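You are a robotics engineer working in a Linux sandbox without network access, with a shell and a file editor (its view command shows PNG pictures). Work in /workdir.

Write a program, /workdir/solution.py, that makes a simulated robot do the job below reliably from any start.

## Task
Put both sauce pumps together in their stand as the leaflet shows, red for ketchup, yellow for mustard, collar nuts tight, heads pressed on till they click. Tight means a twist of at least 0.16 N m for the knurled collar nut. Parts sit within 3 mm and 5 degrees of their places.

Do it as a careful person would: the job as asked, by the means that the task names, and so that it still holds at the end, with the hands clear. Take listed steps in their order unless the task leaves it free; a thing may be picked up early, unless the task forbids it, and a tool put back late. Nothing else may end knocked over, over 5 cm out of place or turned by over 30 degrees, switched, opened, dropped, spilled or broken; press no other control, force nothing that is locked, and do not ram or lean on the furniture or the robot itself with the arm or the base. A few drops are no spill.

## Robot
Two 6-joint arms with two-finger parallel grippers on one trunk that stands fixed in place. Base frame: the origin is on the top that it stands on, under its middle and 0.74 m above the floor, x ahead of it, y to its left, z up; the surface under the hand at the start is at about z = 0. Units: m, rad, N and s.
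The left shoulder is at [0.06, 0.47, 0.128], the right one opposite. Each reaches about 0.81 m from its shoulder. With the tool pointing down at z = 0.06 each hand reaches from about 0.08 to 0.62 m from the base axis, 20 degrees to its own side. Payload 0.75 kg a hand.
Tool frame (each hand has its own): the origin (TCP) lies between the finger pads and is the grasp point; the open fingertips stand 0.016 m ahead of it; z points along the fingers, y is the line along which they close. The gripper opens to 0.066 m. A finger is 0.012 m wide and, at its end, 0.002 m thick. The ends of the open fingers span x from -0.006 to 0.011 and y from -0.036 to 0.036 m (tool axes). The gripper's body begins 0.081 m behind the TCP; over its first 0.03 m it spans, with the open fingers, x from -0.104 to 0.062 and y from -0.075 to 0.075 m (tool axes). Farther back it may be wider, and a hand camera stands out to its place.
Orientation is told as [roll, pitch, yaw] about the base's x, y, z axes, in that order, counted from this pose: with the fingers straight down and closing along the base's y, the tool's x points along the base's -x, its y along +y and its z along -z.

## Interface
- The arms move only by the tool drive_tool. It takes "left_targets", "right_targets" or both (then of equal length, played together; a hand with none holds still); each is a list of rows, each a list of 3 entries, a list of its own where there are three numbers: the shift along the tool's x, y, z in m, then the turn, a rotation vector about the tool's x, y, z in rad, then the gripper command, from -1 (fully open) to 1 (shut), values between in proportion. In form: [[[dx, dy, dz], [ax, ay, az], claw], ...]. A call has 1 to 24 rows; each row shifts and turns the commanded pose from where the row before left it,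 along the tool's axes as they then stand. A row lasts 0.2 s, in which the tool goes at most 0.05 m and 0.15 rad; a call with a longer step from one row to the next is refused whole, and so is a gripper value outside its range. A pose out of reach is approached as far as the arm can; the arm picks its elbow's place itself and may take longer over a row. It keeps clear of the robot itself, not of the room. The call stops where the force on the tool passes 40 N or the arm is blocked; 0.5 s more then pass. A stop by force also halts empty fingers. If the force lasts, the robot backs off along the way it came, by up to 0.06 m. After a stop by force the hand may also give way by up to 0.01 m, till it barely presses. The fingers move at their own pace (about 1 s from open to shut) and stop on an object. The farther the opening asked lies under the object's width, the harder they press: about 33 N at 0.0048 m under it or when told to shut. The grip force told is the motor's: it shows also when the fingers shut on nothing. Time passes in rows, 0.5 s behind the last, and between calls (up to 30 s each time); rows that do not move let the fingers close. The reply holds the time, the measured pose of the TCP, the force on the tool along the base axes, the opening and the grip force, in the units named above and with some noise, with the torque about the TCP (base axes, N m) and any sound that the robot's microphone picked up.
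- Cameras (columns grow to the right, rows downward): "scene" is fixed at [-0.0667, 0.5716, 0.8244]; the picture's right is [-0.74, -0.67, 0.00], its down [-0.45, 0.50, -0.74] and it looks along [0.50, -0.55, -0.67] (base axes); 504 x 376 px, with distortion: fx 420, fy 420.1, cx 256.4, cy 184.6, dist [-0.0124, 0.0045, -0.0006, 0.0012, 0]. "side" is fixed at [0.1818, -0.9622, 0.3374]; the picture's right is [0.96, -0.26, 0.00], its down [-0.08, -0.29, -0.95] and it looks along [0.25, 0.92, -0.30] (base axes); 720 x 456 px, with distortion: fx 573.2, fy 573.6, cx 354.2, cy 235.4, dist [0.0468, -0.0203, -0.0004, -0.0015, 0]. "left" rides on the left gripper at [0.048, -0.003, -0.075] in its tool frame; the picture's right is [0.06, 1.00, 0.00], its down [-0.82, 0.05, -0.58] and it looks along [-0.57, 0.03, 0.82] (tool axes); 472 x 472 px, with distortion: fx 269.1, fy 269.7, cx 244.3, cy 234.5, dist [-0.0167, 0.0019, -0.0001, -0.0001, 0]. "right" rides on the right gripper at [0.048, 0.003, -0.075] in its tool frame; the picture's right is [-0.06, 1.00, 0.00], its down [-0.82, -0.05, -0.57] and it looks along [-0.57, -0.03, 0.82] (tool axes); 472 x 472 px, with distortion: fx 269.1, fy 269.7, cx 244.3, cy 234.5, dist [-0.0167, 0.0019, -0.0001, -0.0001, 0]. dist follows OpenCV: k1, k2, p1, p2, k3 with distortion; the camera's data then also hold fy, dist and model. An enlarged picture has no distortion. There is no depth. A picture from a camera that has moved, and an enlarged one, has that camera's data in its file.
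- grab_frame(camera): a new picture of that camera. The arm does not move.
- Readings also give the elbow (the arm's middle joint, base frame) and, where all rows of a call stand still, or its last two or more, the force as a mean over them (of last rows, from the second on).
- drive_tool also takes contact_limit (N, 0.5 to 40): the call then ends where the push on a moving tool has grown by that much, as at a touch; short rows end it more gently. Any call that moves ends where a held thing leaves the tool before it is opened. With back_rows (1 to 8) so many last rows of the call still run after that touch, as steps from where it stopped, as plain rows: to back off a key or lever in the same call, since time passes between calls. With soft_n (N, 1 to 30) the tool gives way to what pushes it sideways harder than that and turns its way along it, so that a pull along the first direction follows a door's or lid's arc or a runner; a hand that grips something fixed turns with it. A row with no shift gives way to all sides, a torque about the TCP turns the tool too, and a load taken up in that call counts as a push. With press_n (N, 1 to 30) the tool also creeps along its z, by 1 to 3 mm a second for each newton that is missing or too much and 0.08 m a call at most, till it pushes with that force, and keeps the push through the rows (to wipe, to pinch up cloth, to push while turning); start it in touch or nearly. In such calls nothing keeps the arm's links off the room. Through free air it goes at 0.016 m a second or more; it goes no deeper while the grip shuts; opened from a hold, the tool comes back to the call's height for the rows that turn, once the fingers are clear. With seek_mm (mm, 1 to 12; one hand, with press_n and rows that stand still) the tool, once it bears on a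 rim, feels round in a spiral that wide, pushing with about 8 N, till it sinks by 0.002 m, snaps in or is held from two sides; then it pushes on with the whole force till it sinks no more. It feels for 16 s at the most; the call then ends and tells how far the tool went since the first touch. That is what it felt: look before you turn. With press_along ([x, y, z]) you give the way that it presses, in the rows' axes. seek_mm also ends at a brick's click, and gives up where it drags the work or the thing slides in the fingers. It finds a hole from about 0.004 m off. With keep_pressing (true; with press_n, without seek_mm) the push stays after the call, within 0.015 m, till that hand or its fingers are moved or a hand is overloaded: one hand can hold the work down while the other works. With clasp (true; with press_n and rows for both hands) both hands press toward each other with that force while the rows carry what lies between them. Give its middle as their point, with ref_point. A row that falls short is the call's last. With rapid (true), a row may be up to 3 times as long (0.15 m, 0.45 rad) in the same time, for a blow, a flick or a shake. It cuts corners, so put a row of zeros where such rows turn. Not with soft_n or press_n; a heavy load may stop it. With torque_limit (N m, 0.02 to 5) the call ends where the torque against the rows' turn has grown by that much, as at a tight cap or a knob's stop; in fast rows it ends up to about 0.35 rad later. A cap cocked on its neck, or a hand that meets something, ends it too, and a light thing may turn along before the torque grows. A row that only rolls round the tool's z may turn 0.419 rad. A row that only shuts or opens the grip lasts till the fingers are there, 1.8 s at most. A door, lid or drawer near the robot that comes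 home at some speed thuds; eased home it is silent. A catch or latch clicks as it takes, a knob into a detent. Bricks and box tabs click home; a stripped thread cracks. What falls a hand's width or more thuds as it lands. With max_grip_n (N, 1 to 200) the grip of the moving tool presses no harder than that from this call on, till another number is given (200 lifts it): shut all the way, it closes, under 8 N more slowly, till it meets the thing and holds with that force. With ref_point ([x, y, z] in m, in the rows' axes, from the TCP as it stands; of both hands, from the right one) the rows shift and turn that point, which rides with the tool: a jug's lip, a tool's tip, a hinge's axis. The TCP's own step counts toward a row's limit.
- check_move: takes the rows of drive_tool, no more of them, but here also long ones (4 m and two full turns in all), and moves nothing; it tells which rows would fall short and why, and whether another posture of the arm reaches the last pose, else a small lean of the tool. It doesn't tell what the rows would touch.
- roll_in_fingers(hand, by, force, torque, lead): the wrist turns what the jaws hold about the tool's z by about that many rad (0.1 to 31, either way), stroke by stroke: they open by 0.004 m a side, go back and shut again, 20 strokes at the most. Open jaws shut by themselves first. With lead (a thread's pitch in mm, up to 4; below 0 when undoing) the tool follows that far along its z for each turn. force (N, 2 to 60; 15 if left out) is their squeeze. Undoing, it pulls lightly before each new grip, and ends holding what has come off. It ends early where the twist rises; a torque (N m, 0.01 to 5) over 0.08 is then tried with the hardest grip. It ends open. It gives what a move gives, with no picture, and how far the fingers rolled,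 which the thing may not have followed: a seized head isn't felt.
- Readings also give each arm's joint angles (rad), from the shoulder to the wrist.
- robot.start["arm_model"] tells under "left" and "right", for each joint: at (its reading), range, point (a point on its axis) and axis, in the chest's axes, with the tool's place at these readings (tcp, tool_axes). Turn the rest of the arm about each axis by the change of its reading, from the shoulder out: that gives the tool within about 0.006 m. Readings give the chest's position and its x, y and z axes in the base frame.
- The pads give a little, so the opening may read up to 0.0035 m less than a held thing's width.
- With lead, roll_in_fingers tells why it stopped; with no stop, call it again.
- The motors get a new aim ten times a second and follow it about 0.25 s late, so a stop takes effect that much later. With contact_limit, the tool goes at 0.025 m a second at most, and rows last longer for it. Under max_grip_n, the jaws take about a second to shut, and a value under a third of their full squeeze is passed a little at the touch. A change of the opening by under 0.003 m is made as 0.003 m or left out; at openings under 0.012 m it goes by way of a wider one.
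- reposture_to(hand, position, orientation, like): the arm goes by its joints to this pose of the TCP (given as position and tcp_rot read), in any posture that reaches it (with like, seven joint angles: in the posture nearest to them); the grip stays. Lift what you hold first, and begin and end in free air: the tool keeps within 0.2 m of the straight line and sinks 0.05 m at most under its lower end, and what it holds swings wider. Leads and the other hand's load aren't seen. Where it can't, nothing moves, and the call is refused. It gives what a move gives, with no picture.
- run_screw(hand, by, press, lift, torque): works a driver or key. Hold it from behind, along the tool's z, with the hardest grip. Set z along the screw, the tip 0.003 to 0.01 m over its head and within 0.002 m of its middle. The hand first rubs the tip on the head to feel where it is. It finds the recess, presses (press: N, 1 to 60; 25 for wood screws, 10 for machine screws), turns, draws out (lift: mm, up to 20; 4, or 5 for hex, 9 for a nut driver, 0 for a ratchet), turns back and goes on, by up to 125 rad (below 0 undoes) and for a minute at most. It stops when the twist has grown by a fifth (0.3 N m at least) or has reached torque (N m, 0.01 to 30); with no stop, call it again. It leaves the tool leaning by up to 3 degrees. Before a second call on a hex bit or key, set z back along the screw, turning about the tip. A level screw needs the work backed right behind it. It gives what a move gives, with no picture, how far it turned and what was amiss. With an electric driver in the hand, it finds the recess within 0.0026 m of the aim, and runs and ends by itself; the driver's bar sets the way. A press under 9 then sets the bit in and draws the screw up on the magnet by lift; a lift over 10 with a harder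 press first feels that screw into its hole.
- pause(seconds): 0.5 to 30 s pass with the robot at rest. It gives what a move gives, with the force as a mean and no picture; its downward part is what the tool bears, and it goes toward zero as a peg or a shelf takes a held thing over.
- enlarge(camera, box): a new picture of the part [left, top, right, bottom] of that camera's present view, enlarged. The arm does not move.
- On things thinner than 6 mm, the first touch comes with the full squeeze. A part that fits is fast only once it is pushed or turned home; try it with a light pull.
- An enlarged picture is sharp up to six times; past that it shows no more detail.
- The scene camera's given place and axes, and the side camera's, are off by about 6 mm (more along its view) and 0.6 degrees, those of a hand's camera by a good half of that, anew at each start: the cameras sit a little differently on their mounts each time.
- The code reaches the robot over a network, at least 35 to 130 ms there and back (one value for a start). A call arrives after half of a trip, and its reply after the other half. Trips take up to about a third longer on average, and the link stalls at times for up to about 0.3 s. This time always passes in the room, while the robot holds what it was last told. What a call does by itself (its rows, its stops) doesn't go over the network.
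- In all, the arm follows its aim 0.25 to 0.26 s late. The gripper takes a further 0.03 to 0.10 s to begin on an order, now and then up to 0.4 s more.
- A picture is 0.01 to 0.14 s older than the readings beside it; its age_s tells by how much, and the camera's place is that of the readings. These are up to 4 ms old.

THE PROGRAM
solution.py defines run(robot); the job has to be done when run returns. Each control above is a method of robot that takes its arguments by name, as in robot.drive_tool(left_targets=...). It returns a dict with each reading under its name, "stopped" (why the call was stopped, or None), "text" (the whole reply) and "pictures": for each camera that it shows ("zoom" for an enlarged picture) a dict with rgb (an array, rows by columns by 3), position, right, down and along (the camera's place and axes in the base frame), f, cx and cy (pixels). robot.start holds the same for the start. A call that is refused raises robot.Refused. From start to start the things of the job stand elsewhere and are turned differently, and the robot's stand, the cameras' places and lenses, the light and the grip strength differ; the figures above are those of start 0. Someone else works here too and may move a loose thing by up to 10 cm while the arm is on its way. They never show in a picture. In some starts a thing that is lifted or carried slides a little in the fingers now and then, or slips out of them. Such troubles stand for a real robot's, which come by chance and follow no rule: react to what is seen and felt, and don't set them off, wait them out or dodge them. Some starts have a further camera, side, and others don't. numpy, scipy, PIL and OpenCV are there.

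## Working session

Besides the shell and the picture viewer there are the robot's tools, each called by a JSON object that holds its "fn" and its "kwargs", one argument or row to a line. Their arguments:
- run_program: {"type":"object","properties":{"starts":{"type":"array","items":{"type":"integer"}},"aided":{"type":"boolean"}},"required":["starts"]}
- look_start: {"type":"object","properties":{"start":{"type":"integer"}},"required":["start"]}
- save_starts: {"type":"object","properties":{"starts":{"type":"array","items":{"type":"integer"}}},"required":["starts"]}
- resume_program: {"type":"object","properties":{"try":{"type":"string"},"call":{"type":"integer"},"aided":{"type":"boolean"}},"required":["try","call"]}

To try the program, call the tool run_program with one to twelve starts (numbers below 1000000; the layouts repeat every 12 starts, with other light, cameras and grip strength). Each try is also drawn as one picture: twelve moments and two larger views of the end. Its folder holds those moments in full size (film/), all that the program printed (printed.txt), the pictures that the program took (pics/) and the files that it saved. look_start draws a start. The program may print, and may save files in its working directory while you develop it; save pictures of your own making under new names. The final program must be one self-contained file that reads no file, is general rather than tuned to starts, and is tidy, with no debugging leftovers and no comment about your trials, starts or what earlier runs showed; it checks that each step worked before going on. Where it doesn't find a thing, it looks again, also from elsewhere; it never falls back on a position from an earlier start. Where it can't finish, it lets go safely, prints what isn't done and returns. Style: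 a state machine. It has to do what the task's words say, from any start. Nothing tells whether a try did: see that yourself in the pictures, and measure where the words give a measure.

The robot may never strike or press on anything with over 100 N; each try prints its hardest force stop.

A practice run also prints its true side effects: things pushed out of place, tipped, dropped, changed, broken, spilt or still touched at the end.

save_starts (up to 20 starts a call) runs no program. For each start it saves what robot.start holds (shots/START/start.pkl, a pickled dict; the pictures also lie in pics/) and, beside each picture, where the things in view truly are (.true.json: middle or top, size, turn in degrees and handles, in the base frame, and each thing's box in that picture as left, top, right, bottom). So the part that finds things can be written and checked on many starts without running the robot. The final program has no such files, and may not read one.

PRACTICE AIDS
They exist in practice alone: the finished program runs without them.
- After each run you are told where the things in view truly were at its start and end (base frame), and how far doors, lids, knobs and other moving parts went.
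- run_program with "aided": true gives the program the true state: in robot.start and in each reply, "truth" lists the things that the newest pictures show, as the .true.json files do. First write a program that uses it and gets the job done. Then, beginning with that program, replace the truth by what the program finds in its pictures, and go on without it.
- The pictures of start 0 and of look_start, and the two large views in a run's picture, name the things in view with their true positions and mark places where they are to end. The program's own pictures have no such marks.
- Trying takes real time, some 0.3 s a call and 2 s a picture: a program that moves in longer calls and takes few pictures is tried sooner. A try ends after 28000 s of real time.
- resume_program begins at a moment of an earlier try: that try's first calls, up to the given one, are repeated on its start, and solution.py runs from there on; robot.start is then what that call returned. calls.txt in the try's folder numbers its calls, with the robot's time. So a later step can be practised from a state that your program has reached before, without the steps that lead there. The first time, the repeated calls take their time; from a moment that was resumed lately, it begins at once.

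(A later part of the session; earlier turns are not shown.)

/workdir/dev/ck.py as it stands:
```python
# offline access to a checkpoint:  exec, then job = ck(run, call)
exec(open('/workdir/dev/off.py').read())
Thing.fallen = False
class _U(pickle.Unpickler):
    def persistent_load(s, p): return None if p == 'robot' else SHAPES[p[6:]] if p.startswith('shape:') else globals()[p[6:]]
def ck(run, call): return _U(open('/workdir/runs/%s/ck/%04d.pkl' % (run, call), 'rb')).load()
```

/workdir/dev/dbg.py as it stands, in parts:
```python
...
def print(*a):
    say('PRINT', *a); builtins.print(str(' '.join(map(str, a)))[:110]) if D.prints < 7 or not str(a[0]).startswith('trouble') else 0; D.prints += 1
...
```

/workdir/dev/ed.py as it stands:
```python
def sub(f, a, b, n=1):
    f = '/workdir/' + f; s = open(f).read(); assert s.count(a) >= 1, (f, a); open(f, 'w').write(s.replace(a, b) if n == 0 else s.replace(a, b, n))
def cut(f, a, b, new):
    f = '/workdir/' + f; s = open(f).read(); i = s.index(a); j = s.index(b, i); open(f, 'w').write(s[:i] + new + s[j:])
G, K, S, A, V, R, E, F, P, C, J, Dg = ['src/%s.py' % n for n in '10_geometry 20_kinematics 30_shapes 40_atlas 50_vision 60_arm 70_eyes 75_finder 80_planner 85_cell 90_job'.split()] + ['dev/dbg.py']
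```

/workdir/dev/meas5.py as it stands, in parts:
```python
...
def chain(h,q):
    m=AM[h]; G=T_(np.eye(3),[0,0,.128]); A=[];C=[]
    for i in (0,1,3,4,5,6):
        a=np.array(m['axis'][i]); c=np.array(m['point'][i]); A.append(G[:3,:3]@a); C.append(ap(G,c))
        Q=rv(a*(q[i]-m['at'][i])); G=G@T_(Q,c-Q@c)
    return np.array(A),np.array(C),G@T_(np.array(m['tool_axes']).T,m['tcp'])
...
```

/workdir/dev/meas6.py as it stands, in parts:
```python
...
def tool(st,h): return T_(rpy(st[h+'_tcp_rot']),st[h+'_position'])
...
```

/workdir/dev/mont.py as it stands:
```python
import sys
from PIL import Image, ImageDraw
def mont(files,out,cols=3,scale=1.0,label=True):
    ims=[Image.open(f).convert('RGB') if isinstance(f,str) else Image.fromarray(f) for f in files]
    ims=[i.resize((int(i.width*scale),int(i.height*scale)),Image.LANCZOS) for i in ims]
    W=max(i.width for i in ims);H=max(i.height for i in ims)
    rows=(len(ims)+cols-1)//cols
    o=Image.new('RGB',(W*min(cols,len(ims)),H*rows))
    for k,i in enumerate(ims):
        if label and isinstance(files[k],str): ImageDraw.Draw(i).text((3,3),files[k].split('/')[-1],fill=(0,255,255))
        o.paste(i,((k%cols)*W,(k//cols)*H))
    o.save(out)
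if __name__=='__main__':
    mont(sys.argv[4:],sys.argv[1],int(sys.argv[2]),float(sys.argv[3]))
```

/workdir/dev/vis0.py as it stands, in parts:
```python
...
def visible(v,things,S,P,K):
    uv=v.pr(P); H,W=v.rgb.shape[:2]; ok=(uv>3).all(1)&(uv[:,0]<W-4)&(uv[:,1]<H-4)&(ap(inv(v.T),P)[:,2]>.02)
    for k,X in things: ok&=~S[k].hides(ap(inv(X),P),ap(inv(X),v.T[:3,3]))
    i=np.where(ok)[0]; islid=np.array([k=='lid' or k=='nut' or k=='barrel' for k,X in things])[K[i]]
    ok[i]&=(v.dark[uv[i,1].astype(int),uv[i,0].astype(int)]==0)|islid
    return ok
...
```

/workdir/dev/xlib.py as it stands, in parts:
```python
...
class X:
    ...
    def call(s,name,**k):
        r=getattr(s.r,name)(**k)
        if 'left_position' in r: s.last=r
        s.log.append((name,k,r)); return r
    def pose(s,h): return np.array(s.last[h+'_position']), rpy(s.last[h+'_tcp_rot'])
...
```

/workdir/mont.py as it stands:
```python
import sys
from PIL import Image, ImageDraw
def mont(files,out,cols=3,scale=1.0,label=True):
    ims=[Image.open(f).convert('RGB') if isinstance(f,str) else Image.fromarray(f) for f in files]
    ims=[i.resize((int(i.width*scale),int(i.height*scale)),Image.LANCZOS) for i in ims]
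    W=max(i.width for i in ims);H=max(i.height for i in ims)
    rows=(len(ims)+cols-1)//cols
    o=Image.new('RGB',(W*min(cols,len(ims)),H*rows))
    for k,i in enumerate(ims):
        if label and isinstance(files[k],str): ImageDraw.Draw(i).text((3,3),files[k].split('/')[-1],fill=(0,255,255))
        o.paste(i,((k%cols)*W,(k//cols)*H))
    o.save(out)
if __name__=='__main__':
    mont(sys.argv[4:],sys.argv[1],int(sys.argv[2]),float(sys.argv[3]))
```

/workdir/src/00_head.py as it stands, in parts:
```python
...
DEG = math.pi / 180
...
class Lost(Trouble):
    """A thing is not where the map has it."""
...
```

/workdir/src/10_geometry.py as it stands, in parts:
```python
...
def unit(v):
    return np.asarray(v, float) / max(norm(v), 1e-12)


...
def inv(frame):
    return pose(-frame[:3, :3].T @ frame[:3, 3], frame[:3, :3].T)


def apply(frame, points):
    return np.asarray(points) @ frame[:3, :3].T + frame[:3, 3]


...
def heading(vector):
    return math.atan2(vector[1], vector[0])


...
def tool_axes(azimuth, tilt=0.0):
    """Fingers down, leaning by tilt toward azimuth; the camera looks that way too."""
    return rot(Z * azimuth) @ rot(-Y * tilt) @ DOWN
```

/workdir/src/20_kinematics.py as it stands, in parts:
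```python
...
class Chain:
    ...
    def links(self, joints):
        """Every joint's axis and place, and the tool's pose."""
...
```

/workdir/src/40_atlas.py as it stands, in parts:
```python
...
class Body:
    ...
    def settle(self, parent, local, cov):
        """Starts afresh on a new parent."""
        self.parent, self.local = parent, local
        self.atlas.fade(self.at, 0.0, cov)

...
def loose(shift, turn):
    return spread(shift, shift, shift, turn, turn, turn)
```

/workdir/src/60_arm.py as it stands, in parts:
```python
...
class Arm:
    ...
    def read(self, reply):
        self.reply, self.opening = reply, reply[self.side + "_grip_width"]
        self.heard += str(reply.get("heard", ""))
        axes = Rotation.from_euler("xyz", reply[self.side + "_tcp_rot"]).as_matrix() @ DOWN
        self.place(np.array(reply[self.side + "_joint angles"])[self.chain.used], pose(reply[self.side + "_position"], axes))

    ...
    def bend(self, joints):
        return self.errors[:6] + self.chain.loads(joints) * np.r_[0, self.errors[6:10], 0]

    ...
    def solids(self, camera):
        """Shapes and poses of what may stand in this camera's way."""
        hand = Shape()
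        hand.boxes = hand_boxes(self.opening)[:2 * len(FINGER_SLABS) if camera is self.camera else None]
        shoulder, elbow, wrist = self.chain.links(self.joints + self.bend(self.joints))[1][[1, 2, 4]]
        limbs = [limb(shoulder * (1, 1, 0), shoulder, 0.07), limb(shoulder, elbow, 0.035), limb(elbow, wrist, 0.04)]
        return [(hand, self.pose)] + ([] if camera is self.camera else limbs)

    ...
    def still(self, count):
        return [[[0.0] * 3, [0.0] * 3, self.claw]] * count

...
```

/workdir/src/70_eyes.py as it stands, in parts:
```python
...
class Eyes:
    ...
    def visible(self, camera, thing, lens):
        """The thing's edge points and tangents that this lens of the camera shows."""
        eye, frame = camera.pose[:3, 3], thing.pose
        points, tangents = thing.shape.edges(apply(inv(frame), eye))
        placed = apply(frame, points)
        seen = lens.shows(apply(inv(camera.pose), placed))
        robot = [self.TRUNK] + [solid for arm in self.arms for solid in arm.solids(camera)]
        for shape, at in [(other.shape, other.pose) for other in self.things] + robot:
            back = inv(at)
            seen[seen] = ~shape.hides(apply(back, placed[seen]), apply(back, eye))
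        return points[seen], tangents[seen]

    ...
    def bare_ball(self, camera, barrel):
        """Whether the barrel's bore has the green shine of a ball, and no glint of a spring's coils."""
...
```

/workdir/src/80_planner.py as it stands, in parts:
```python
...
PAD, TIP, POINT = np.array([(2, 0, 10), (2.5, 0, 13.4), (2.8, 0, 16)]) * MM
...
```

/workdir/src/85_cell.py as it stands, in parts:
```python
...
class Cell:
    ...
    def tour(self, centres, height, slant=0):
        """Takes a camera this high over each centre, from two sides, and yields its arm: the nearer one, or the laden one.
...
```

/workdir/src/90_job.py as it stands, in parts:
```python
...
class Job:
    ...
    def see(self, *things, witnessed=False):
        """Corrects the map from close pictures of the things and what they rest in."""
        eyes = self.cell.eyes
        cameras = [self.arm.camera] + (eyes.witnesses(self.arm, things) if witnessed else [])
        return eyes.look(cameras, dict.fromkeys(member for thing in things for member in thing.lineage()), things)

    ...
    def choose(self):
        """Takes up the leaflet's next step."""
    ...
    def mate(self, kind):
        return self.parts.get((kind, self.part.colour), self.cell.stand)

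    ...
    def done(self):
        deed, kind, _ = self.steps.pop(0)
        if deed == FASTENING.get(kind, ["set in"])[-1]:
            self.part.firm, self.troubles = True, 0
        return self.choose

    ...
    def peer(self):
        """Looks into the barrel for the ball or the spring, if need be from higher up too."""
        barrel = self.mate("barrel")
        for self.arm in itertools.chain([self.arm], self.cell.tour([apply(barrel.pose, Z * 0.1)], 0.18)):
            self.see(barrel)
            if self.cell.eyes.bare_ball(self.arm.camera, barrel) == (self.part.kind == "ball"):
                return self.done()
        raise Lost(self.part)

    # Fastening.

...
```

View /tmp/m.png

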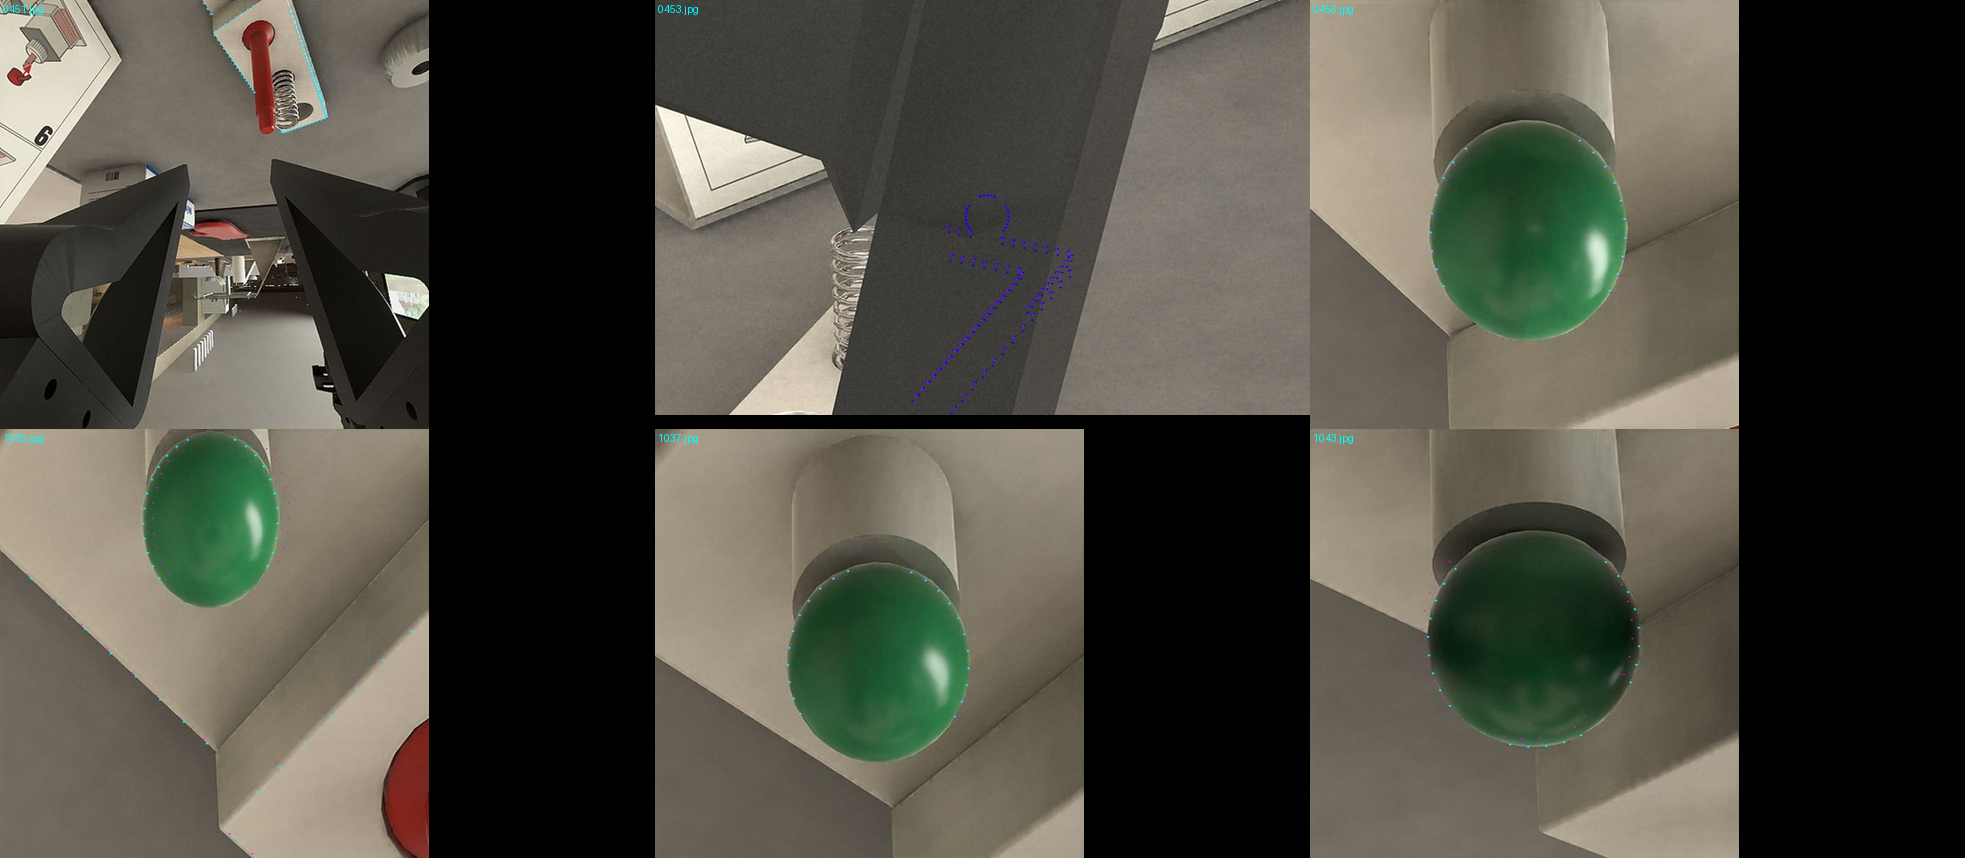

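```bash
cd /workdir && cat src/30_shapes.py
```

```text
# ---------------------------------------------------------------- the parts' shapes (given in mm)

def steps(low, high, pitch):
    return np.linspace(low, high, max(2, int(math.ceil((high - low) / pitch)) + 1))


def grid(*ranges):
    return np.array(list(itertools.product(*ranges)), float)


def circle(count):
    angles = np.linspace(0, 2 * math.pi, count, endpoint=False)
    return np.c_[np.cos(angles), np.sin(angles), np.zeros(count)]


class Shape:
    """Edges and coloured spots to match in pictures, and solids that hide things and must not be touched."""

    def __init__(self, turns=1):
        """turns: in how many ways round its axis it is the same."""
        self.turns = turns
        self.points, self.tangents, self.cloud = np.zeros((3, 0, 3))
        self.tubes, self.balls, self.boxes, self.drums, self.spots = [], [], [], [], []

    def paint(self, colour, points):
        """Marks points of this colour; None stands for the pump's own."""
        self.spots += [(np.multiply(point, MM), colour) for point in points]

    def curve(self, points, tangents):
        self.points = np.r_[self.points, np.asarray(points) * MM]
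        self.tangents = np.r_[self.tangents, np.broadcast_to(tangents, np.shape(points))]

    def line(self, start, end, count):
        way = np.subtract(end, start)
        self.curve(start + (np.arange(count)[:, None] + 0.5) / count * way, unit(way))

    def rectangle(self, xs, ys, z, pitch, corner=0.0):
        for y in ys:
            self.line((xs[0] + corner, y, z), (xs[1] - corner, y, z), round((xs[1] - xs[0]) / pitch))
        for x in xs:
            self.line((x, ys[0] + corner, z), (x, ys[1] - corner, z), round((ys[1] - ys[0]) / pitch))

    def square(self, half, z, pitch, corner=0.0):
        self.rectangle((-half, half), (-half, half), z, pitch, corner)

    def ring(self, radius, z, count):
        self.curve(circle(count) * radius + Z * z, np.cross(Z, circle(count)))

    def tube(self, start, end, radius, count):
        self.tubes.append((np.multiply(start, MM), np.multiply(end, MM), radius * MM, count))

    def box(self, xs, ys, zs):
        self.boxes.append(np.sort([xs, ys, zs]).T * MM)
        xs, ys, zs = (steps(low, high, 8 * MM) for low, high in self.boxes[-1].T)
        self.cloud = np.r_[self.cloud, grid(xs, ys, zs[-1:]), grid(xs[[0, -1]], ys[[0, -1]], zs[:-1])]

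    def drum(self, radius, low, high):
        self.drums.append(np.multiply((radius, low, high), MM))
        rings = [circle(8 + int(radius / 1.5)) * radius + Z * z for z in steps(low, high, 10)]
        self.cloud = np.r_[self.cloud, np.concatenate(rings + [[Z * high]]) * MM]

    def bounds(self):
        """Boxes round all the solids."""
        return np.array(self.boxes + [[(-r, -r, low), (r, r, high)] for r, low, high in self.drums])

    def middle(self):
        return Z * (self.cloud[:, 2].min() + self.cloud[:, 2].max()) / 2

    def stance(self, tilt):
        """Its pose on the table when it is tipped by this rotation vector."""
        axes = rot(tilt)
        return pose((*(-axes @ self.middle())[:2], -(self.cloud @ axes[2]).min()), axes)

    def edges(self, eye):
        """Points and tangents of all edges, with the outlines of round parts as seen from eye."""
        points, tangents = [self.points], [self.tangents]
        for start, end, radius, count in self.tubes:
            axis = unit(end - start)
            sight = eye - start - axis * ((eye - start) @ axis)
            near = min(radius / norm(sight), 0.999)
            side = np.cross(axis, unit(sight)) * math.sqrt(1 - near * near)
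            middle = start + (np.arange(count)[:, None] + 0.5) / count * (end - start) + radius * near * unit(sight)
            points += [middle + radius * side, middle - radius * side]
            tangents.append(np.tile(axis, (2 * count, 1)))
        for centre, radius, count in self.balls:
            sight, near = unit(eye - centre), radius / norm(eye - centre)
            across = unit(np.cross(sight, (0.6, 0.8, 0)))
            spokes = circle(count)[:, :2] @ [across, np.cross(sight, across)]
            points.append(centre + radius * (near * sight + math.sqrt(1 - near * near) * spokes))
            tangents.append(np.cross(sight, spokes))
        return np.concatenate(points), np.concatenate(tangents)

    def hides(self, points, eye, skin=0.4 * MM):
        """Which of the points lie behind a solid, seen from eye."""
        ray = eye - points
        ray = np.where(abs(ray) < 1e-9, 1e-9, ray)
        hidden = np.zeros(len(points), bool)
        for low, high in self.boxes:
            a, b = (low + skin - points) / ray, (high - skin - points) / ray
            hidden |= np.maximum(np.minimum(a, b).max(1), 0) < np.minimum(np.maximum(a, b).min(1), 1)
        for radius, low, high in self.drums:
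            square, mixed = (ray[:, :2] ** 2).sum(1), (ray[:, :2] * points[:, :2]).sum(1)
            root = np.sqrt(np.maximum(mixed ** 2 - square * ((points[:, :2] ** 2).sum(1) - (radius - skin) ** 2), 0))
            a, b = (low + skin - points[:, 2]) / ray[:, 2], (high - skin - points[:, 2]) / ray[:, 2]
            enter = np.maximum.reduce([(-mixed - root) / square, np.minimum(a, b), 0 * a])
            leave = np.minimum.reduce([(-mixed + root) / square, np.maximum(a, b), 1 + 0 * a])
            hidden |= enter < leave
        return hidden


BAY_X = {"red": -56.1, "yellow": 56.1}
BAY_Y, BAY_FLOOR = 9.1, 8.5


def stand_shape():
    shape = Shape()
    shape.rectangle((-111.8, 111.8), (-65, 65), BAY_FLOOR, 7)
    shape.box((-111.8, 111.8), (-65, 65), (0, BAY_FLOOR))
    for colour, x in BAY_X.items():
        shape.paint(colour, grid((x - 28, x, x + 28), (-56, -45), [BAY_FLOOR]))
        for half in (38.5, 42.3):
            shape.rectangle((x - half, x + half), (BAY_Y - half, BAY_Y + half), 40.8, 7)
        shape.rectangle((x - 37, x + 37), (-61.5, -39.6), BAY_FLOOR, 5)
        front = BAY_Y - 42.3
        shape.line((x - 37.1, front, 13.2), (x + 37.1, front, 13.2), 12)
        for side in (-1, 1):
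            shape.line((x + side * 37.1, front, 13.2), (x + side * 37.1, front, 40.2), 5)
            shape.box((x + side * 38.5, x + side * 42.3), (BAY_Y - 42.3, BAY_Y + 42.3), (0, 41))
            shape.box((x - 42.3, x + 42.3), (BAY_Y + side * 38.5, BAY_Y + side * 42.3), (0, 41))
    return shape


def rack_shape():
    shape = Shape()
    shape.rectangle((-91.7, 50.4), (-24, 24), 19.5, 4)
    shape.line((90.4, -24, 5), (90.4, 24, 5), 12)
    for y in (-24, 24):
        shape.line((50.4, y, 5), (90.4, y, 5), 10)
        shape.line((-91.7, y, 0), (90.4, y, 0), 24)
    shape.box((-91.7, 50.4), (-24, 24), (0, 19.5))
    shape.box((50.4, 90.4), (-24, 24), (0, 5))
    return shape


def jar_shape():
    shape = Shape(turns=4)
    shape.square(37.5, 79.4, 4, corner=6)
    shape.square(34.7, 79.4, 4, corner=6)
    shape.square(37.5, 0.5, 5, corner=6)
    for x, y in grid((-32.5, 32.5), (-32.5, 32.5)):
        shape.tube((x, y, 4), (x, y, 76), 5, 12)
    for side in (-1, 1):
        shape.box((side * 34.5, side * 37.5), (-34, 34), (0, 80))
        shape.box((-34, 34), (side * 34.5, side * 37.5), (0, 80))
    shape.box((-35.5, 35.5), (-35.5, 35.5), (0, 76))
    return shape


def lid_shape():
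    shape = Shape(turns=4)
    shape.square(40, 10.6, 3.5)
    shape.square(40, 7, 7)
    shape.ring(17.2, 27, 30)
    shape.ring(15.3, 27, 30)
    shape.tube((0, 0, 13), (0, 0, 25), 18, 4)
    shape.paint("dark", grid((-30, 30), (-30, 30), [10.6]))
    shape.box((-40, 40), (-40, 40), (7, 10.6))
    shape.box((-33, 33), (-33, 33), (0, 7))
    shape.drum(17.5, 7, 27)
    return shape


def barrel_shape():
    shape = Shape(turns=12)
    shape.tube((0, 0, 3), (0, 0, 88), 14, 24)
    shape.ring(14, 0.5, 24)
    shape.ring(17.5, 90, 16)
    shape.ring(17.5, 93, 30)
    shape.tube((0, 0, 95), (0, 0, 103), 14, 3)
    shape.ring(14, 104, 30)
    shape.ring(11.9, 104, 30)
    shape.ring(10.9, 102.7, 30)
    shape.paint("steel", grid([0], [0], range(8, 100, 15)))
    shape.drum(14, 0, 103)
    shape.drum(17.5, 90, 93)
    return shape


def ball_shape():
    shape = Shape(turns=24)
    shape.balls.append((np.zeros(3), 7 * MM, 36))
    shape.paint("green", [(0, 0, 6)])
    shape.drum(6, -7, 6)
    return shape


def spring_shape():
    shape = Shape(turns=24)
    shape.tube((0, 0, 2), (0, 0, 54), 9.75, 20)
    shape.ring(9.75, 55, 30)
    shape.ring(9.75, 1, 30)
    shape.paint("steel", grid([0], [0], range(4, 56, 8)))
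    shape.drum(9.75, 0, 56)
    return shape


def piston_shape():
    shape = Shape(turns=12)
    shape.tube((0, 0, 20), (0, 0, 73), 5.85, 24)
    shape.tube((0, 0, 77), (0, 0, 86), 4.7, 5)
    shape.ring(3.7, 88, 16)
    shape.ring(5.85, 75, 16)
    shape.ring(10.3, 14.3, 32)
    shape.ring(10.1, 0.7, 32)
    shape.tube((0, 0, 2), (0, 0, 13), 10.3, 6)
    shape.paint(None, grid([0], [0], range(3, 88, 14)))
    shape.drum(10.3, 0.5, 14.3)
    shape.drum(5.85, 14.3, 75)
    shape.drum(4.7, 75, 87)
    return shape


def nut_shape():
    shape = Shape(turns=24)
    shape.ring(20, 26, 48)
    shape.ring(6.7, 26, 36)
    shape.ring(22.6, 0, 30)
    shape.ring(20, 0, 72)
    shape.tube((0, 0, 3), (0, 0, 20), 22.9, 6)
    shape.drum(23, 0, 22)
    shape.drum(20, 22, 26)
    return shape


def head_shape():
    shape = Shape()
    shape.ring(15.6, 21.2, 36)
    shape.ring(16, 0, 36)
    shape.tube((0, 0, 2), (0, 0, 19), 16, 6)
    shape.tube((0, -19, 16.2), (0, -48, 14.7), 3.9, 18)
    shape.paint(None, [*(circle(4) * 9 + Z * 23), *grid([0], (-24, -33, -42, -50), [19])])
    shape.drum(15.8, 0, 21)
    shape.drum(11.5, 21, 23.6)
    shape.box((-3, 3), (-49, -16), (12.6, 18.4))
    shape.box((-3, 3), (-59, -49), (5, 17))
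    return shape


def leaflet_shape():
    shape, board = Shape(), pose(axes=rot(X * 60 * DEG))
    shape.rectangle((-212, 212), (7.6, 308), 0, 9)
    for up in (103.5, 190.6, 278):
        shape.line((-203, up, 0), (203, up, 0), 36)
    for x in (-101.4, 0, 101.4):
        shape.line((x, 103.5, 0), (x, 278, 0), 16)
    shape.points, shape.tangents = apply(board, shape.points), apply(board, shape.tangents)
    shape.paint("red", apply(board, [(95, 58, 0), (95, 27, 0), (-60, 30, 0), (-42, 86, 0), (-178, 220, 0)]))
    shape.paint("yellow", apply(board, [(155, 58, 0), (155, 27, 0), (-8, 28, 0), (-6, 82, 0), (-137, 212, 0)]))
    shape.paint("streaked", apply(board, grid((-150, 150), (140, 230), [0])))
    shape.box((-212, 212), (0, 170), (0, 4))
    shape.boxes += [np.array([(-212, 0.58 * z + 13, z), (212, 0.58 * z + 28, z + 20)]) * MM for z in range(6, 250, 20)]
    shape.cloud = np.r_[shape.cloud[::5], apply(board, grid(steps(-216, 216, 14), steps(0, 312, 14), [4]) * MM)]
    return shape


SHAPES = {"stand": stand_shape(), "rack": rack_shape(), "jar": jar_shape(), "lid": lid_shape(),
          "barrel": barrel_shape(), "ball": ball_shape(), "spring": spring_shape(),
          "piston": piston_shape(), "nut": nut_shape(), "head": head_shape(), "leaflet": leaflet_shape()}

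FINGER_TIP = 16 * MM
FINGER_SLABS = [((8, 16), (-5, 9.5), 5.5), ((0, 8), (-8, 11), 9), ((-14, 0), (-13, 14), 15),
                ((-34, -14), (-22, 20), 26), ((-81, -34), (-34, 27), 28)]
HAND_BOXES = [((-31, 31), (-81, 81), (-116, -76)), ((34, 70), (-24, 24), (-104, -66)),
              ((-126, -31), (-31, 31), (-151, -80)), ((-45, 45), (-45, 45), (-235, -110))]


def finger_shape(opening):
    """Both fingers in the tool's frame."""
    shape, half = Shape(), opening / MM / 2
    for side in (-1, 1):
        inner, outer = np.array([-2.18, side * half, 16]), np.array([7.76, side * (half + 1.83), 16])
        shape.line(inner, (7.76, side * half, 16), 10)
        shape.line(inner, inner + np.array([-0.359, side * 0.1, -1]) * 45, 24)
        shape.line(outer, outer + np.array([0.205, side * 0.42, -1]) * 26, 16)
    return shape


def limb(start, end, radius):
    """A round solid between two points of the room, and its pose."""
    shape = Shape()
    shape.drums.append((radius, 0.0, norm(end - start)))
    return shape, pose(start, pointing(end - start))


def hand_boxes(opening):
    """Boxes round the fingers, the gripper's body and its cameras, in the tool's frame."""
    half = opening / MM / 2
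    fingers = [(xs, (side * half, side * (half + thick)), zs) for zs, xs, thick in FINGER_SLABS for side in (-1, 1)]
    return np.sort(fingers + HAND_BOXES).transpose(0, 2, 1) * MM
```

```bash
cd /workdir && grep "STATE reach.*ball" runs/046_start65/log.txt | cut -c1-120; cat src/20_kinematics.py; echo; for r in runs/04[026]_start*; do echo -n "$r: "; grep -E "LOOK c[0-9]+ (ri|le) rack:[^ ]* ball" $r/log.txt | sed 's/.*ball://' | head -12 | tr '\n' ' '; echo; done
```

```text
STATE reach c447 t446 real757 cpu103 the red pump's ball right tilt 40 az 84 -> the red pump's barrel
STATE reach c493 t523 real836 cpu112 the red pump's ball right tilt 40 az 84 -> the red pump's barrel
STATE reach c539 t598 real919 cpu120 the red pump's ball right tilt 40 az 84 -> the red pump's barrel
STATE reach c586 t682 real1008 cpu130 the red pump's ball right tilt 40 az 84 -> the red pump's barrel
STATE reach c636 t778 real1095 cpu140 the red pump's ball right tilt 40 az 84 -> the red pump's barrel
STATE reach c685 t865 real1179 cpu149 the red pump's ball right tilt 40 az 84 -> the red pump's barrel
STATE reach c732 t948 real1252 cpu158 the red pump's ball right tilt 40 az 84 -> the red pump's barrel
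STATE reach c782 t1044 real1341 cpu167 the red pump's ball right tilt 40 az 84 -> the red pump's barrel
STATE reach c832 t1139 real1434 cpu176 the red pump's ball right tilt 40 az 84 -> the red pump's barrel
STATE reach c881 t1225 real1516 cpu184 the red pump's ball right tilt 40 az 84 -> the red pump's barrel
STATE reach c928 t1307 real1597 cpu192 the red pump's ball right tilt 40 az 84 -> the red pump's barrel
STATE reach c978 t1402 real1686 cpu200 the red pump's ball right tilt 40 az 84 -> the red pump's barrel
STATE reach c1028 t1497 real1775 cpu210 the red pump's ball right tilt 30 az 69 -> the red pump's barrel
STATE reach c1084 t1545 real1835 cpu217 the yellow pump's ball right tilt 0 az -94 -> the yellow pump's barrel
# ---------------------------------------------------------------- one arm's joints

class Chain:
    """Six joints: waist, shoulder, elbow and a wrist whose three axes meet in one point."""

    def __init__(self, model, chest):
        self.used = [i for i, axis in enumerate(model["axis"]) if any(axis)]
        self.limits = np.array(model["range"])[self.used]
        self.axes = np.array([unit(model["axis"][i]) for i in self.used])
        self.points = np.array(model["point"])[self.used] + chest
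        self.tool = pose(np.add(model["tcp"], chest), Rotation.from_matrix(np.transpose(model["tool_axes"])).as_matrix())
        axes, self.points, self.tool = self.links(-np.array(model["at"])[self.used])
        self.axes = np.round(axes)
        self.signs = self.axes.sum(1)
        self.shoulder, elbow, self.wrist = self.points[[1, 2, 4]]
        self.upper, self.fore = elbow - self.shoulder, self.wrist - elbow
        self.span = norm(self.upper) + norm(self.fore)

    def links(self, joints):
        """Every joint's axis and place, and the tool's pose."""
        frame, axes, points = np.eye(4), [], []
        for axis, point, angle in zip(self.axes, self.points, joints):
            axes.append(frame[:3, :3] @ axis)
            points.append(apply(frame, point))
            turn = rot(axis * angle)
            frame = frame @ pose(point - turn @ point, turn)
        return np.array(axes), np.array(points), frame @ self.tool

    def forward(self, joints):
        return self.links(joints)[2]

    def inverse(self, goal):
        """Joints for a tool pose with the elbow up and the wrist unflipped; None if out of reach."""
        motion = goal @ inv(self.tool)
        to_wrist = apply(motion, self.wrist) - self.shoulder
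        a, b, c = norm(self.upper), norm(self.fore), norm(to_wrist)
        if not abs(a - b) + 0.05 < c < a + b - 0.002:
            return None
        waist = heading(to_wrist)
        rise = math.atan2(to_wrist[2], math.hypot(*to_wrist[:2]))
        upper = rise + math.acos((a * a + c * c - b * b) / (2 * a * c))
        fore = rise - math.acos((b * b + c * c - a * a) / (2 * b * c))
        shoulder = math.atan2(self.upper[2], self.upper[0]) - upper
        elbow = math.atan2(self.fore[2], self.fore[0]) - fore - shoulder
        hand = (rot(Z * waist) @ rot(Y * (shoulder + elbow))).T @ motion[:3, :3]
        along = int(np.argmax(abs(self.axes[3])))
        angles = Rotation.from_matrix(hand).as_euler("XYX" if along == 0 else "ZYZ")
        return np.r_[waist, shoulder, elbow, angles] * self.signs

    def slope(self, joints):
        """The tool's step for each joint's turn."""
        axes, points, tool = self.links(joints)
        return np.r_[np.cross(axes, tool[:3, 3] - points).T, axes.T]

    def loads(self, joints):
        """About the torque (N m) that the arm's weight puts on each joint."""
        axes, points, tool = self.links(joints)
        masses = [(0.8, (points[1] + points[2]) / 2, 2), (0.7, (points[2] + points[4]) / 2, 3),
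                  (0.9, apply(tool, (0, 0, -0.11)), 6)]
        loads = np.zeros(6)
        for mass, centre, carriers in masses:
            arms = centre - points[:carriers]
            loads[:carriers] += 9.81 * mass * (axes[:carriers, 1] * arms[:, 0] - axes[:carriers, 0] * arms[:, 1])
        return loads

    def stretch(self, joints):
        """The wrist's distance from the shoulder, as a share of the most."""
        return norm(self.upper + rot(self.axes[2] * joints[2]) @ self.fore) / self.span

    def allows(self, joints, spare):
        """Whether the joints are clear of their ends and neither elbow nor wrist is nearly straight, with so much to spare."""
        inside = (joints > self.limits[:, 0] + 0.08 * spare).all() and (joints < self.limits[:, 1] - 0.08 * spare).all()
        return inside and self.stretch(joints) < 1 - 0.015 * spare and joints[4] > 0.25 * spare

runs/040_start47: - - - - 0.98 0.96 0.96 0.93 0.93 0.95 
runs/040_start48: - - - - - - 0.93 0.97 0.95 0.89 
runs/040_start49: - - - - 0.85 0.96 0.97 0.95 0.91 
runs/040_start50: 0.94 - 0.89 0.92 0.93 0.96 0.97 0.92 0.91 
runs/040_start51: 0.95 0.94 0.94 0.96 0.96 0.95 0.93 
runs/040_start52: 0.97 - - - 0.96 0.97 0.96 0.94 
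runs/042_start53: - - - 0.82 0.83 0.97 0.97 0.89 0.89 
runs/042_start54: 0.97 0.94 0.92 0.92 0.96 0.96 0.94 0.91 
runs/042_start55: 0.97 0.93 0.91 0.93 0.98 0.94 0.96 0.92 
runs/042_start56: 0.99 - - - - - 0.95 0.93 0.94 0.89 
runs/042_start57: 0.93 - - - 0.96 0.97 0.97 0.89 
runs/042_start58: 0.98 0.94 0.92 0.89 0.96 0.97 0.95 0.88 
runs/046_start60: - - - 0.88 0.97 0.96 0.96 0.88 
runs/046_start61: - - - 0.83 0.84 0.96 0.96 0.93 0.92 
runs/046_start65: - - - - - - - - - - - - 
runs/046_start66: 0.96 0.95 0.89 0.93 0.97 0.97 0.96 0.93 
runs/046_start67: 0.98 0.95 0.96 0.91 0.98 0.98 0.94 0.92 
runs/046_start68: 0.96 - - - - - - 0.97 0.95 0.93 0.92 
```

```bash
cd /workdir && cat > /tmp/a.py <<'E'
exec(open('/workdir/dev/ck.py').read())
job=ck('046_start65',447); cell=job.cell
for t in range(0,14,2):
    job.troubles=t; job.choose(); tool=job.part.pose@job.grip
    print(t,job.arm.side,'tilt %.0f az %.0f'%(math.acos(-tool[2,2])/DEG,heading(-tool[:3,0])/DEG))
# visible points of a held ball
arm=job.arm; part=job.part; arm.opening=0.0128
for tilt in range(0,61,10):
    axes=tool_axes(0,tilt*DEG); g=pose(-axes@TIP,axes)
    part.settle(arm,inv(g),loose(.001,.01))
    n=len(cell.eyes.visible(arm.camera,part,arm.camera.lens)[0])
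    d=part.shape.drums; part.shape.drums=[]
    m=len(cell.eyes.visible(arm.camera,part,arm.camera.lens)[0]); part.shape.drums=d
    print(tilt,n,m)
arm=cell.arms[1]; print(arm.joints, arm.chain.links(arm.joints)[1]*1e3, arm.chain.upper*1e3)
E
python3 /tmp/a.py; grep -hE "LOOK .* ball:" runs/04[026]_start*/log.txt | grep -v rack | sed 's/.*ball://' | sort | uniq -c | sort -k2 | tr '\n' ' '
```

```text
0 right tilt 40 az 84
2 right tilt 40 az 84
4 right tilt 40 az 84
6 right tilt 50 az 69
8 right tilt 40 az 84
10 right tilt 40 az 69
12 right tilt 30 az 69
0 22 32
10 19 30
20 14 30
30 16 30
40 17 31
50 15 30
60 16 30
[-0.6 -0.2  1.6  0.4  2.  -2. ] [[ 59.9 470.1  80.1]
 [ 59.9 470.1 128.1]
 [ 47.9 462.8 433.6]
 [214.  564.6 478.9]
 [297.  615.6 501.5]
 [300.9 570.6 407. ]] [ 59.5   0.  300. ]
    309 -       1 0.74       1 0.83 
```

```bash
cd /workdir && F=""; for r in runs/046_start6{0,1,6,7,8}; do for c in $(grep -E "LOOK c[0-9]+ (ri|le) ball:-" $r/log.txt | awk '{print substr($2,2)}' | sed -n '1p;3p'); do F="$F $r/ov/$(printf %04d $c).jpg"; done; done; ls $F | wc -l; python3 mont.py /tmp/m.png 5 0.5 $(ls $F)
```

```text
10
```

View /tmp/m.png

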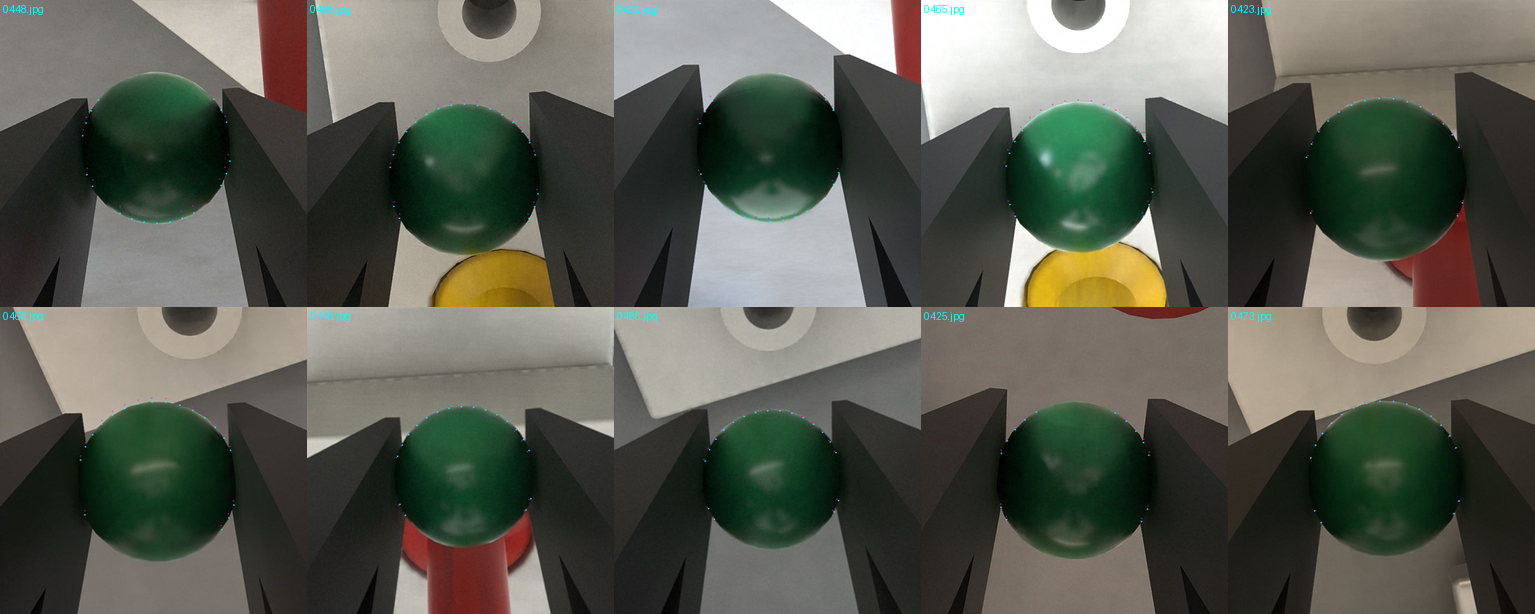

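```bash
cd /workdir && cat > /tmp/e.py <<'E'
exec(open('/workdir/dev/ed.py').read())
sub(E, "for other in self.things] + robot:", 'for other in self.things if other.kind != "ball"] + robot:')
cut(R, "        shoulder, elbow, wrist = self.chain.links(", "        return [(hand", '''        axes, points, _ = self.chain.links(self.joints + self.bend(self.joints))
        shoulder, elbow, wrist = points[[1, 2, 4]]
        crook = elbow - unit(np.cross(axes[1], elbow - shoulder)) * self.chain.signs[1] * self.chain.upper[0]
        bones = [shoulder * (1, 1, 0), shoulder, crook, elbow, wrist]
        limbs = list(map(limb, bones, bones[1:], (0.07, 0.04, 0.04, 0.04)))
''')
cut(J, '''        """Looks into the barrel for the ball''', "        raise Lost(self.part)\n\n    # Fast", '''        """Looks into the barrel for the ball or the spring; if need be again after a while, and from higher up."""
        barrel = self.mate("barrel")
        for self.arm in itertools.chain([self.arm] * 2, self.cell.tour([apply(barrel.pose, Z * 0.1)], 0.18)):
            self.see(barrel)
            if self.cell.eyes.bare_ball(self.arm.camera, barrel) == (self.part.kind == "ball"):
                return self.done()
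            self.arm.call(self.arm.still(20))
''')
E
python3 /tmp/e.py && diff -r bak/src_046 src; grep -h BORE runs/046_start*/log.txt | cut -c1-170; grep -n "visible(" src/*.py
```

```text
diff -r bak/src_046/60_arm.py src/60_arm.py
80,81c80,84
<         shoulder, elbow, wrist = self.chain.links(self.joints + self.bend(self.joints))[1][[1, 2, 4]]
<         limbs = [limb(shoulder * (1, 1, 0), shoulder, 0.07), limb(shoulder, elbow, 0.035), limb(elbow, wrist, 0.04)]
---
>         axes, points, _ = self.chain.links(self.joints + self.bend(self.joints))
>         shoulder, elbow, wrist = points[[1, 2, 4]]
>         crook = elbow - unit(np.cross(axes[1], elbow - shoulder)) * self.chain.signs[1] * self.chain.upper[0]
>         bones = [shoulder * (1, 1, 0), shoulder, crook, elbow, wrist]
>         limbs = list(map(limb, bones, bones[1:], (0.07, 0.04, 0.04, 0.04)))
diff -r bak/src_046/70_eyes.py src/70_eyes.py
20c20
<         for shape, at in [(other.shape, other.pose) for other in self.things] + robot:
---
>         for shape, at in [(other.shape, other.pose) for other in self.things if other.kind != "ball"] + robot:
diff -r bak/src_046/90_job.py src/90_job.py
438c438
<         """Looks into the barrel for the ball or the spring, if need be from higher up too."""
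---
>         """Looks into the barrel for the ball or the spring; if need be again after a while, and from higher up."""
440c440
<         for self.arm in itertools.chain([self.arm], self.cell.tour([apply(barrel.pose, Z * 0.1)], 0.18)):
---
>         for self.arm in itertools.chain([self.arm] * 2, self.cell.tour([apply(barrel.pose, Z * 0.1)], 0.18)):
443a444
>             self.arm.call(self.arm.still(20))
   BORE c473 True 0.015 2.063 off-axis 18 balls [array([379., -89.,  29.]), array([ 498., -346.,   22.])]
   BORE c525 True 0.013 2.090 off-axis 18 balls [array([379., -89.,  29.]), array([ 389., -199.,   29.])]
   BORE c620 False 0.189 off-axis 18 balls [array([378., -88.,  29.]), array([ 389., -199.,   29.])]
   BORE c679 False 0.194 off-axis 19 balls [array([378., -88.,  29.]), array([ 390., -198.,   29.])]
   BORE c450 True 0.010 1.695 off-axis 19 balls [array([ 397., -129.,   29.]), array([ 506., -401.,   22.])]
   BORE c493 True 0.010 1.852 off-axis 19 balls [array([ 397., -129.,   29.]), array([ 431., -238.,   29.])]
   BORE c589 False 0.010 1.059 off-axis 48 balls [array([ 397., -129.,   29.]), array([ 431., -238.,   29.])]
   BORE c651 False 0.122 off-axis 21 balls [array([ 397., -129.,   29.]), array([ 430., -237.,   29.])]
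   BORE c1084 True 0.008 2.000 off-axis 18 balls [array([ 318., -153.,   29.]), array([ 470., -378.,   22.])]
   BORE c1131 True 0.008 2.300 off-axis 17 balls [array([ 318., -153.,   29.]), array([ 354., -259.,   29.])]
   BORE c1220 False 0.229 off-axis 16 balls [array([ 318., -155.,   29.]), array([ 354., -259.,   29.])]
   BORE c1276 False 0.179 off-axis 17 balls [array([ 318., -155.,   29.]), array([ 354., -259.,   29.])]
   BORE c452 True 0.009 2.000 off-axis 19 balls [array([ 281., -150.,   29.]), array([ 419., -260.,   22.])]
   BORE c498 True 0.008 2.073 off-axis 18 balls [array([ 281., -150.,   29.]), array([ 276., -261.,   29.])]
   BORE c577 False 0.007 1.071 off-axis 44 balls [array([ 281., -150.,   29.]), array([ 276., -261.,   29.])]
   BORE c633 False 0.206 off-axis 18 balls [array([ 281., -150.,   29.]), array([ 276., -262.,   29.])]
   BORE c469 True 0.013 1.955 off-axis 19 balls [array([ 283., -124.,   29.]), array([ 461., -277.,   22.])]
   BORE c514 True 0.014 1.915 off-axis 19 balls [array([ 283., -124.,   29.]), array([ 294., -236.,   29.])]
   BORE c571 False 0.008 1.065 off-axis 36 balls [array([ 284., -124.,   29.]), array([ 294., -236.,   29.])]
   BORE c643 False 0.193 off-axis 19 balls [array([ 284., -124.,   29.]), array([ 292., -238.,   29.])]
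   BORE c453 False 0.011 1.005 off-axis 46 balls [array([408., -94.,  65.]), array([ 476., -305.,   22.])]
   BORE c458 True 0.006 1.238 off-axis 52 balls [array([407., -92.,  29.]), array([ 476., -305.,   22.])]
   BORE c501 True 0.007 2.082 off-axis 18 balls [array([407., -92.,  29.]), array([ 413., -205.,   29.])]
   BORE c565 False 0.012 1.040 off-axis 43 balls [array([407., -91.,  29.]), array([ 413., -205.,   29.])]
   BORE c621 False 0.197 off-axis 17 balls [array([407., -91.,  29.]), array([ 412., -205.,   29.])]
src/70_eyes.py:13:    def visible(self, camera, thing, lens):
src/70_eyes.py:29:            points, tangents = self.visible(camera, thing, lens)
src/70_eyes.py:46:            counts = [len(self.visible(camera, thing, camera.lens)[0]) for thing in things]
src/70_eyes.py:55:        points, tangents = self.visible(view.camera, thing, view)
src/75_finder.py:147:            return len(self.eyes.visible(shot.view.camera, thing, shot.view)[0])
```

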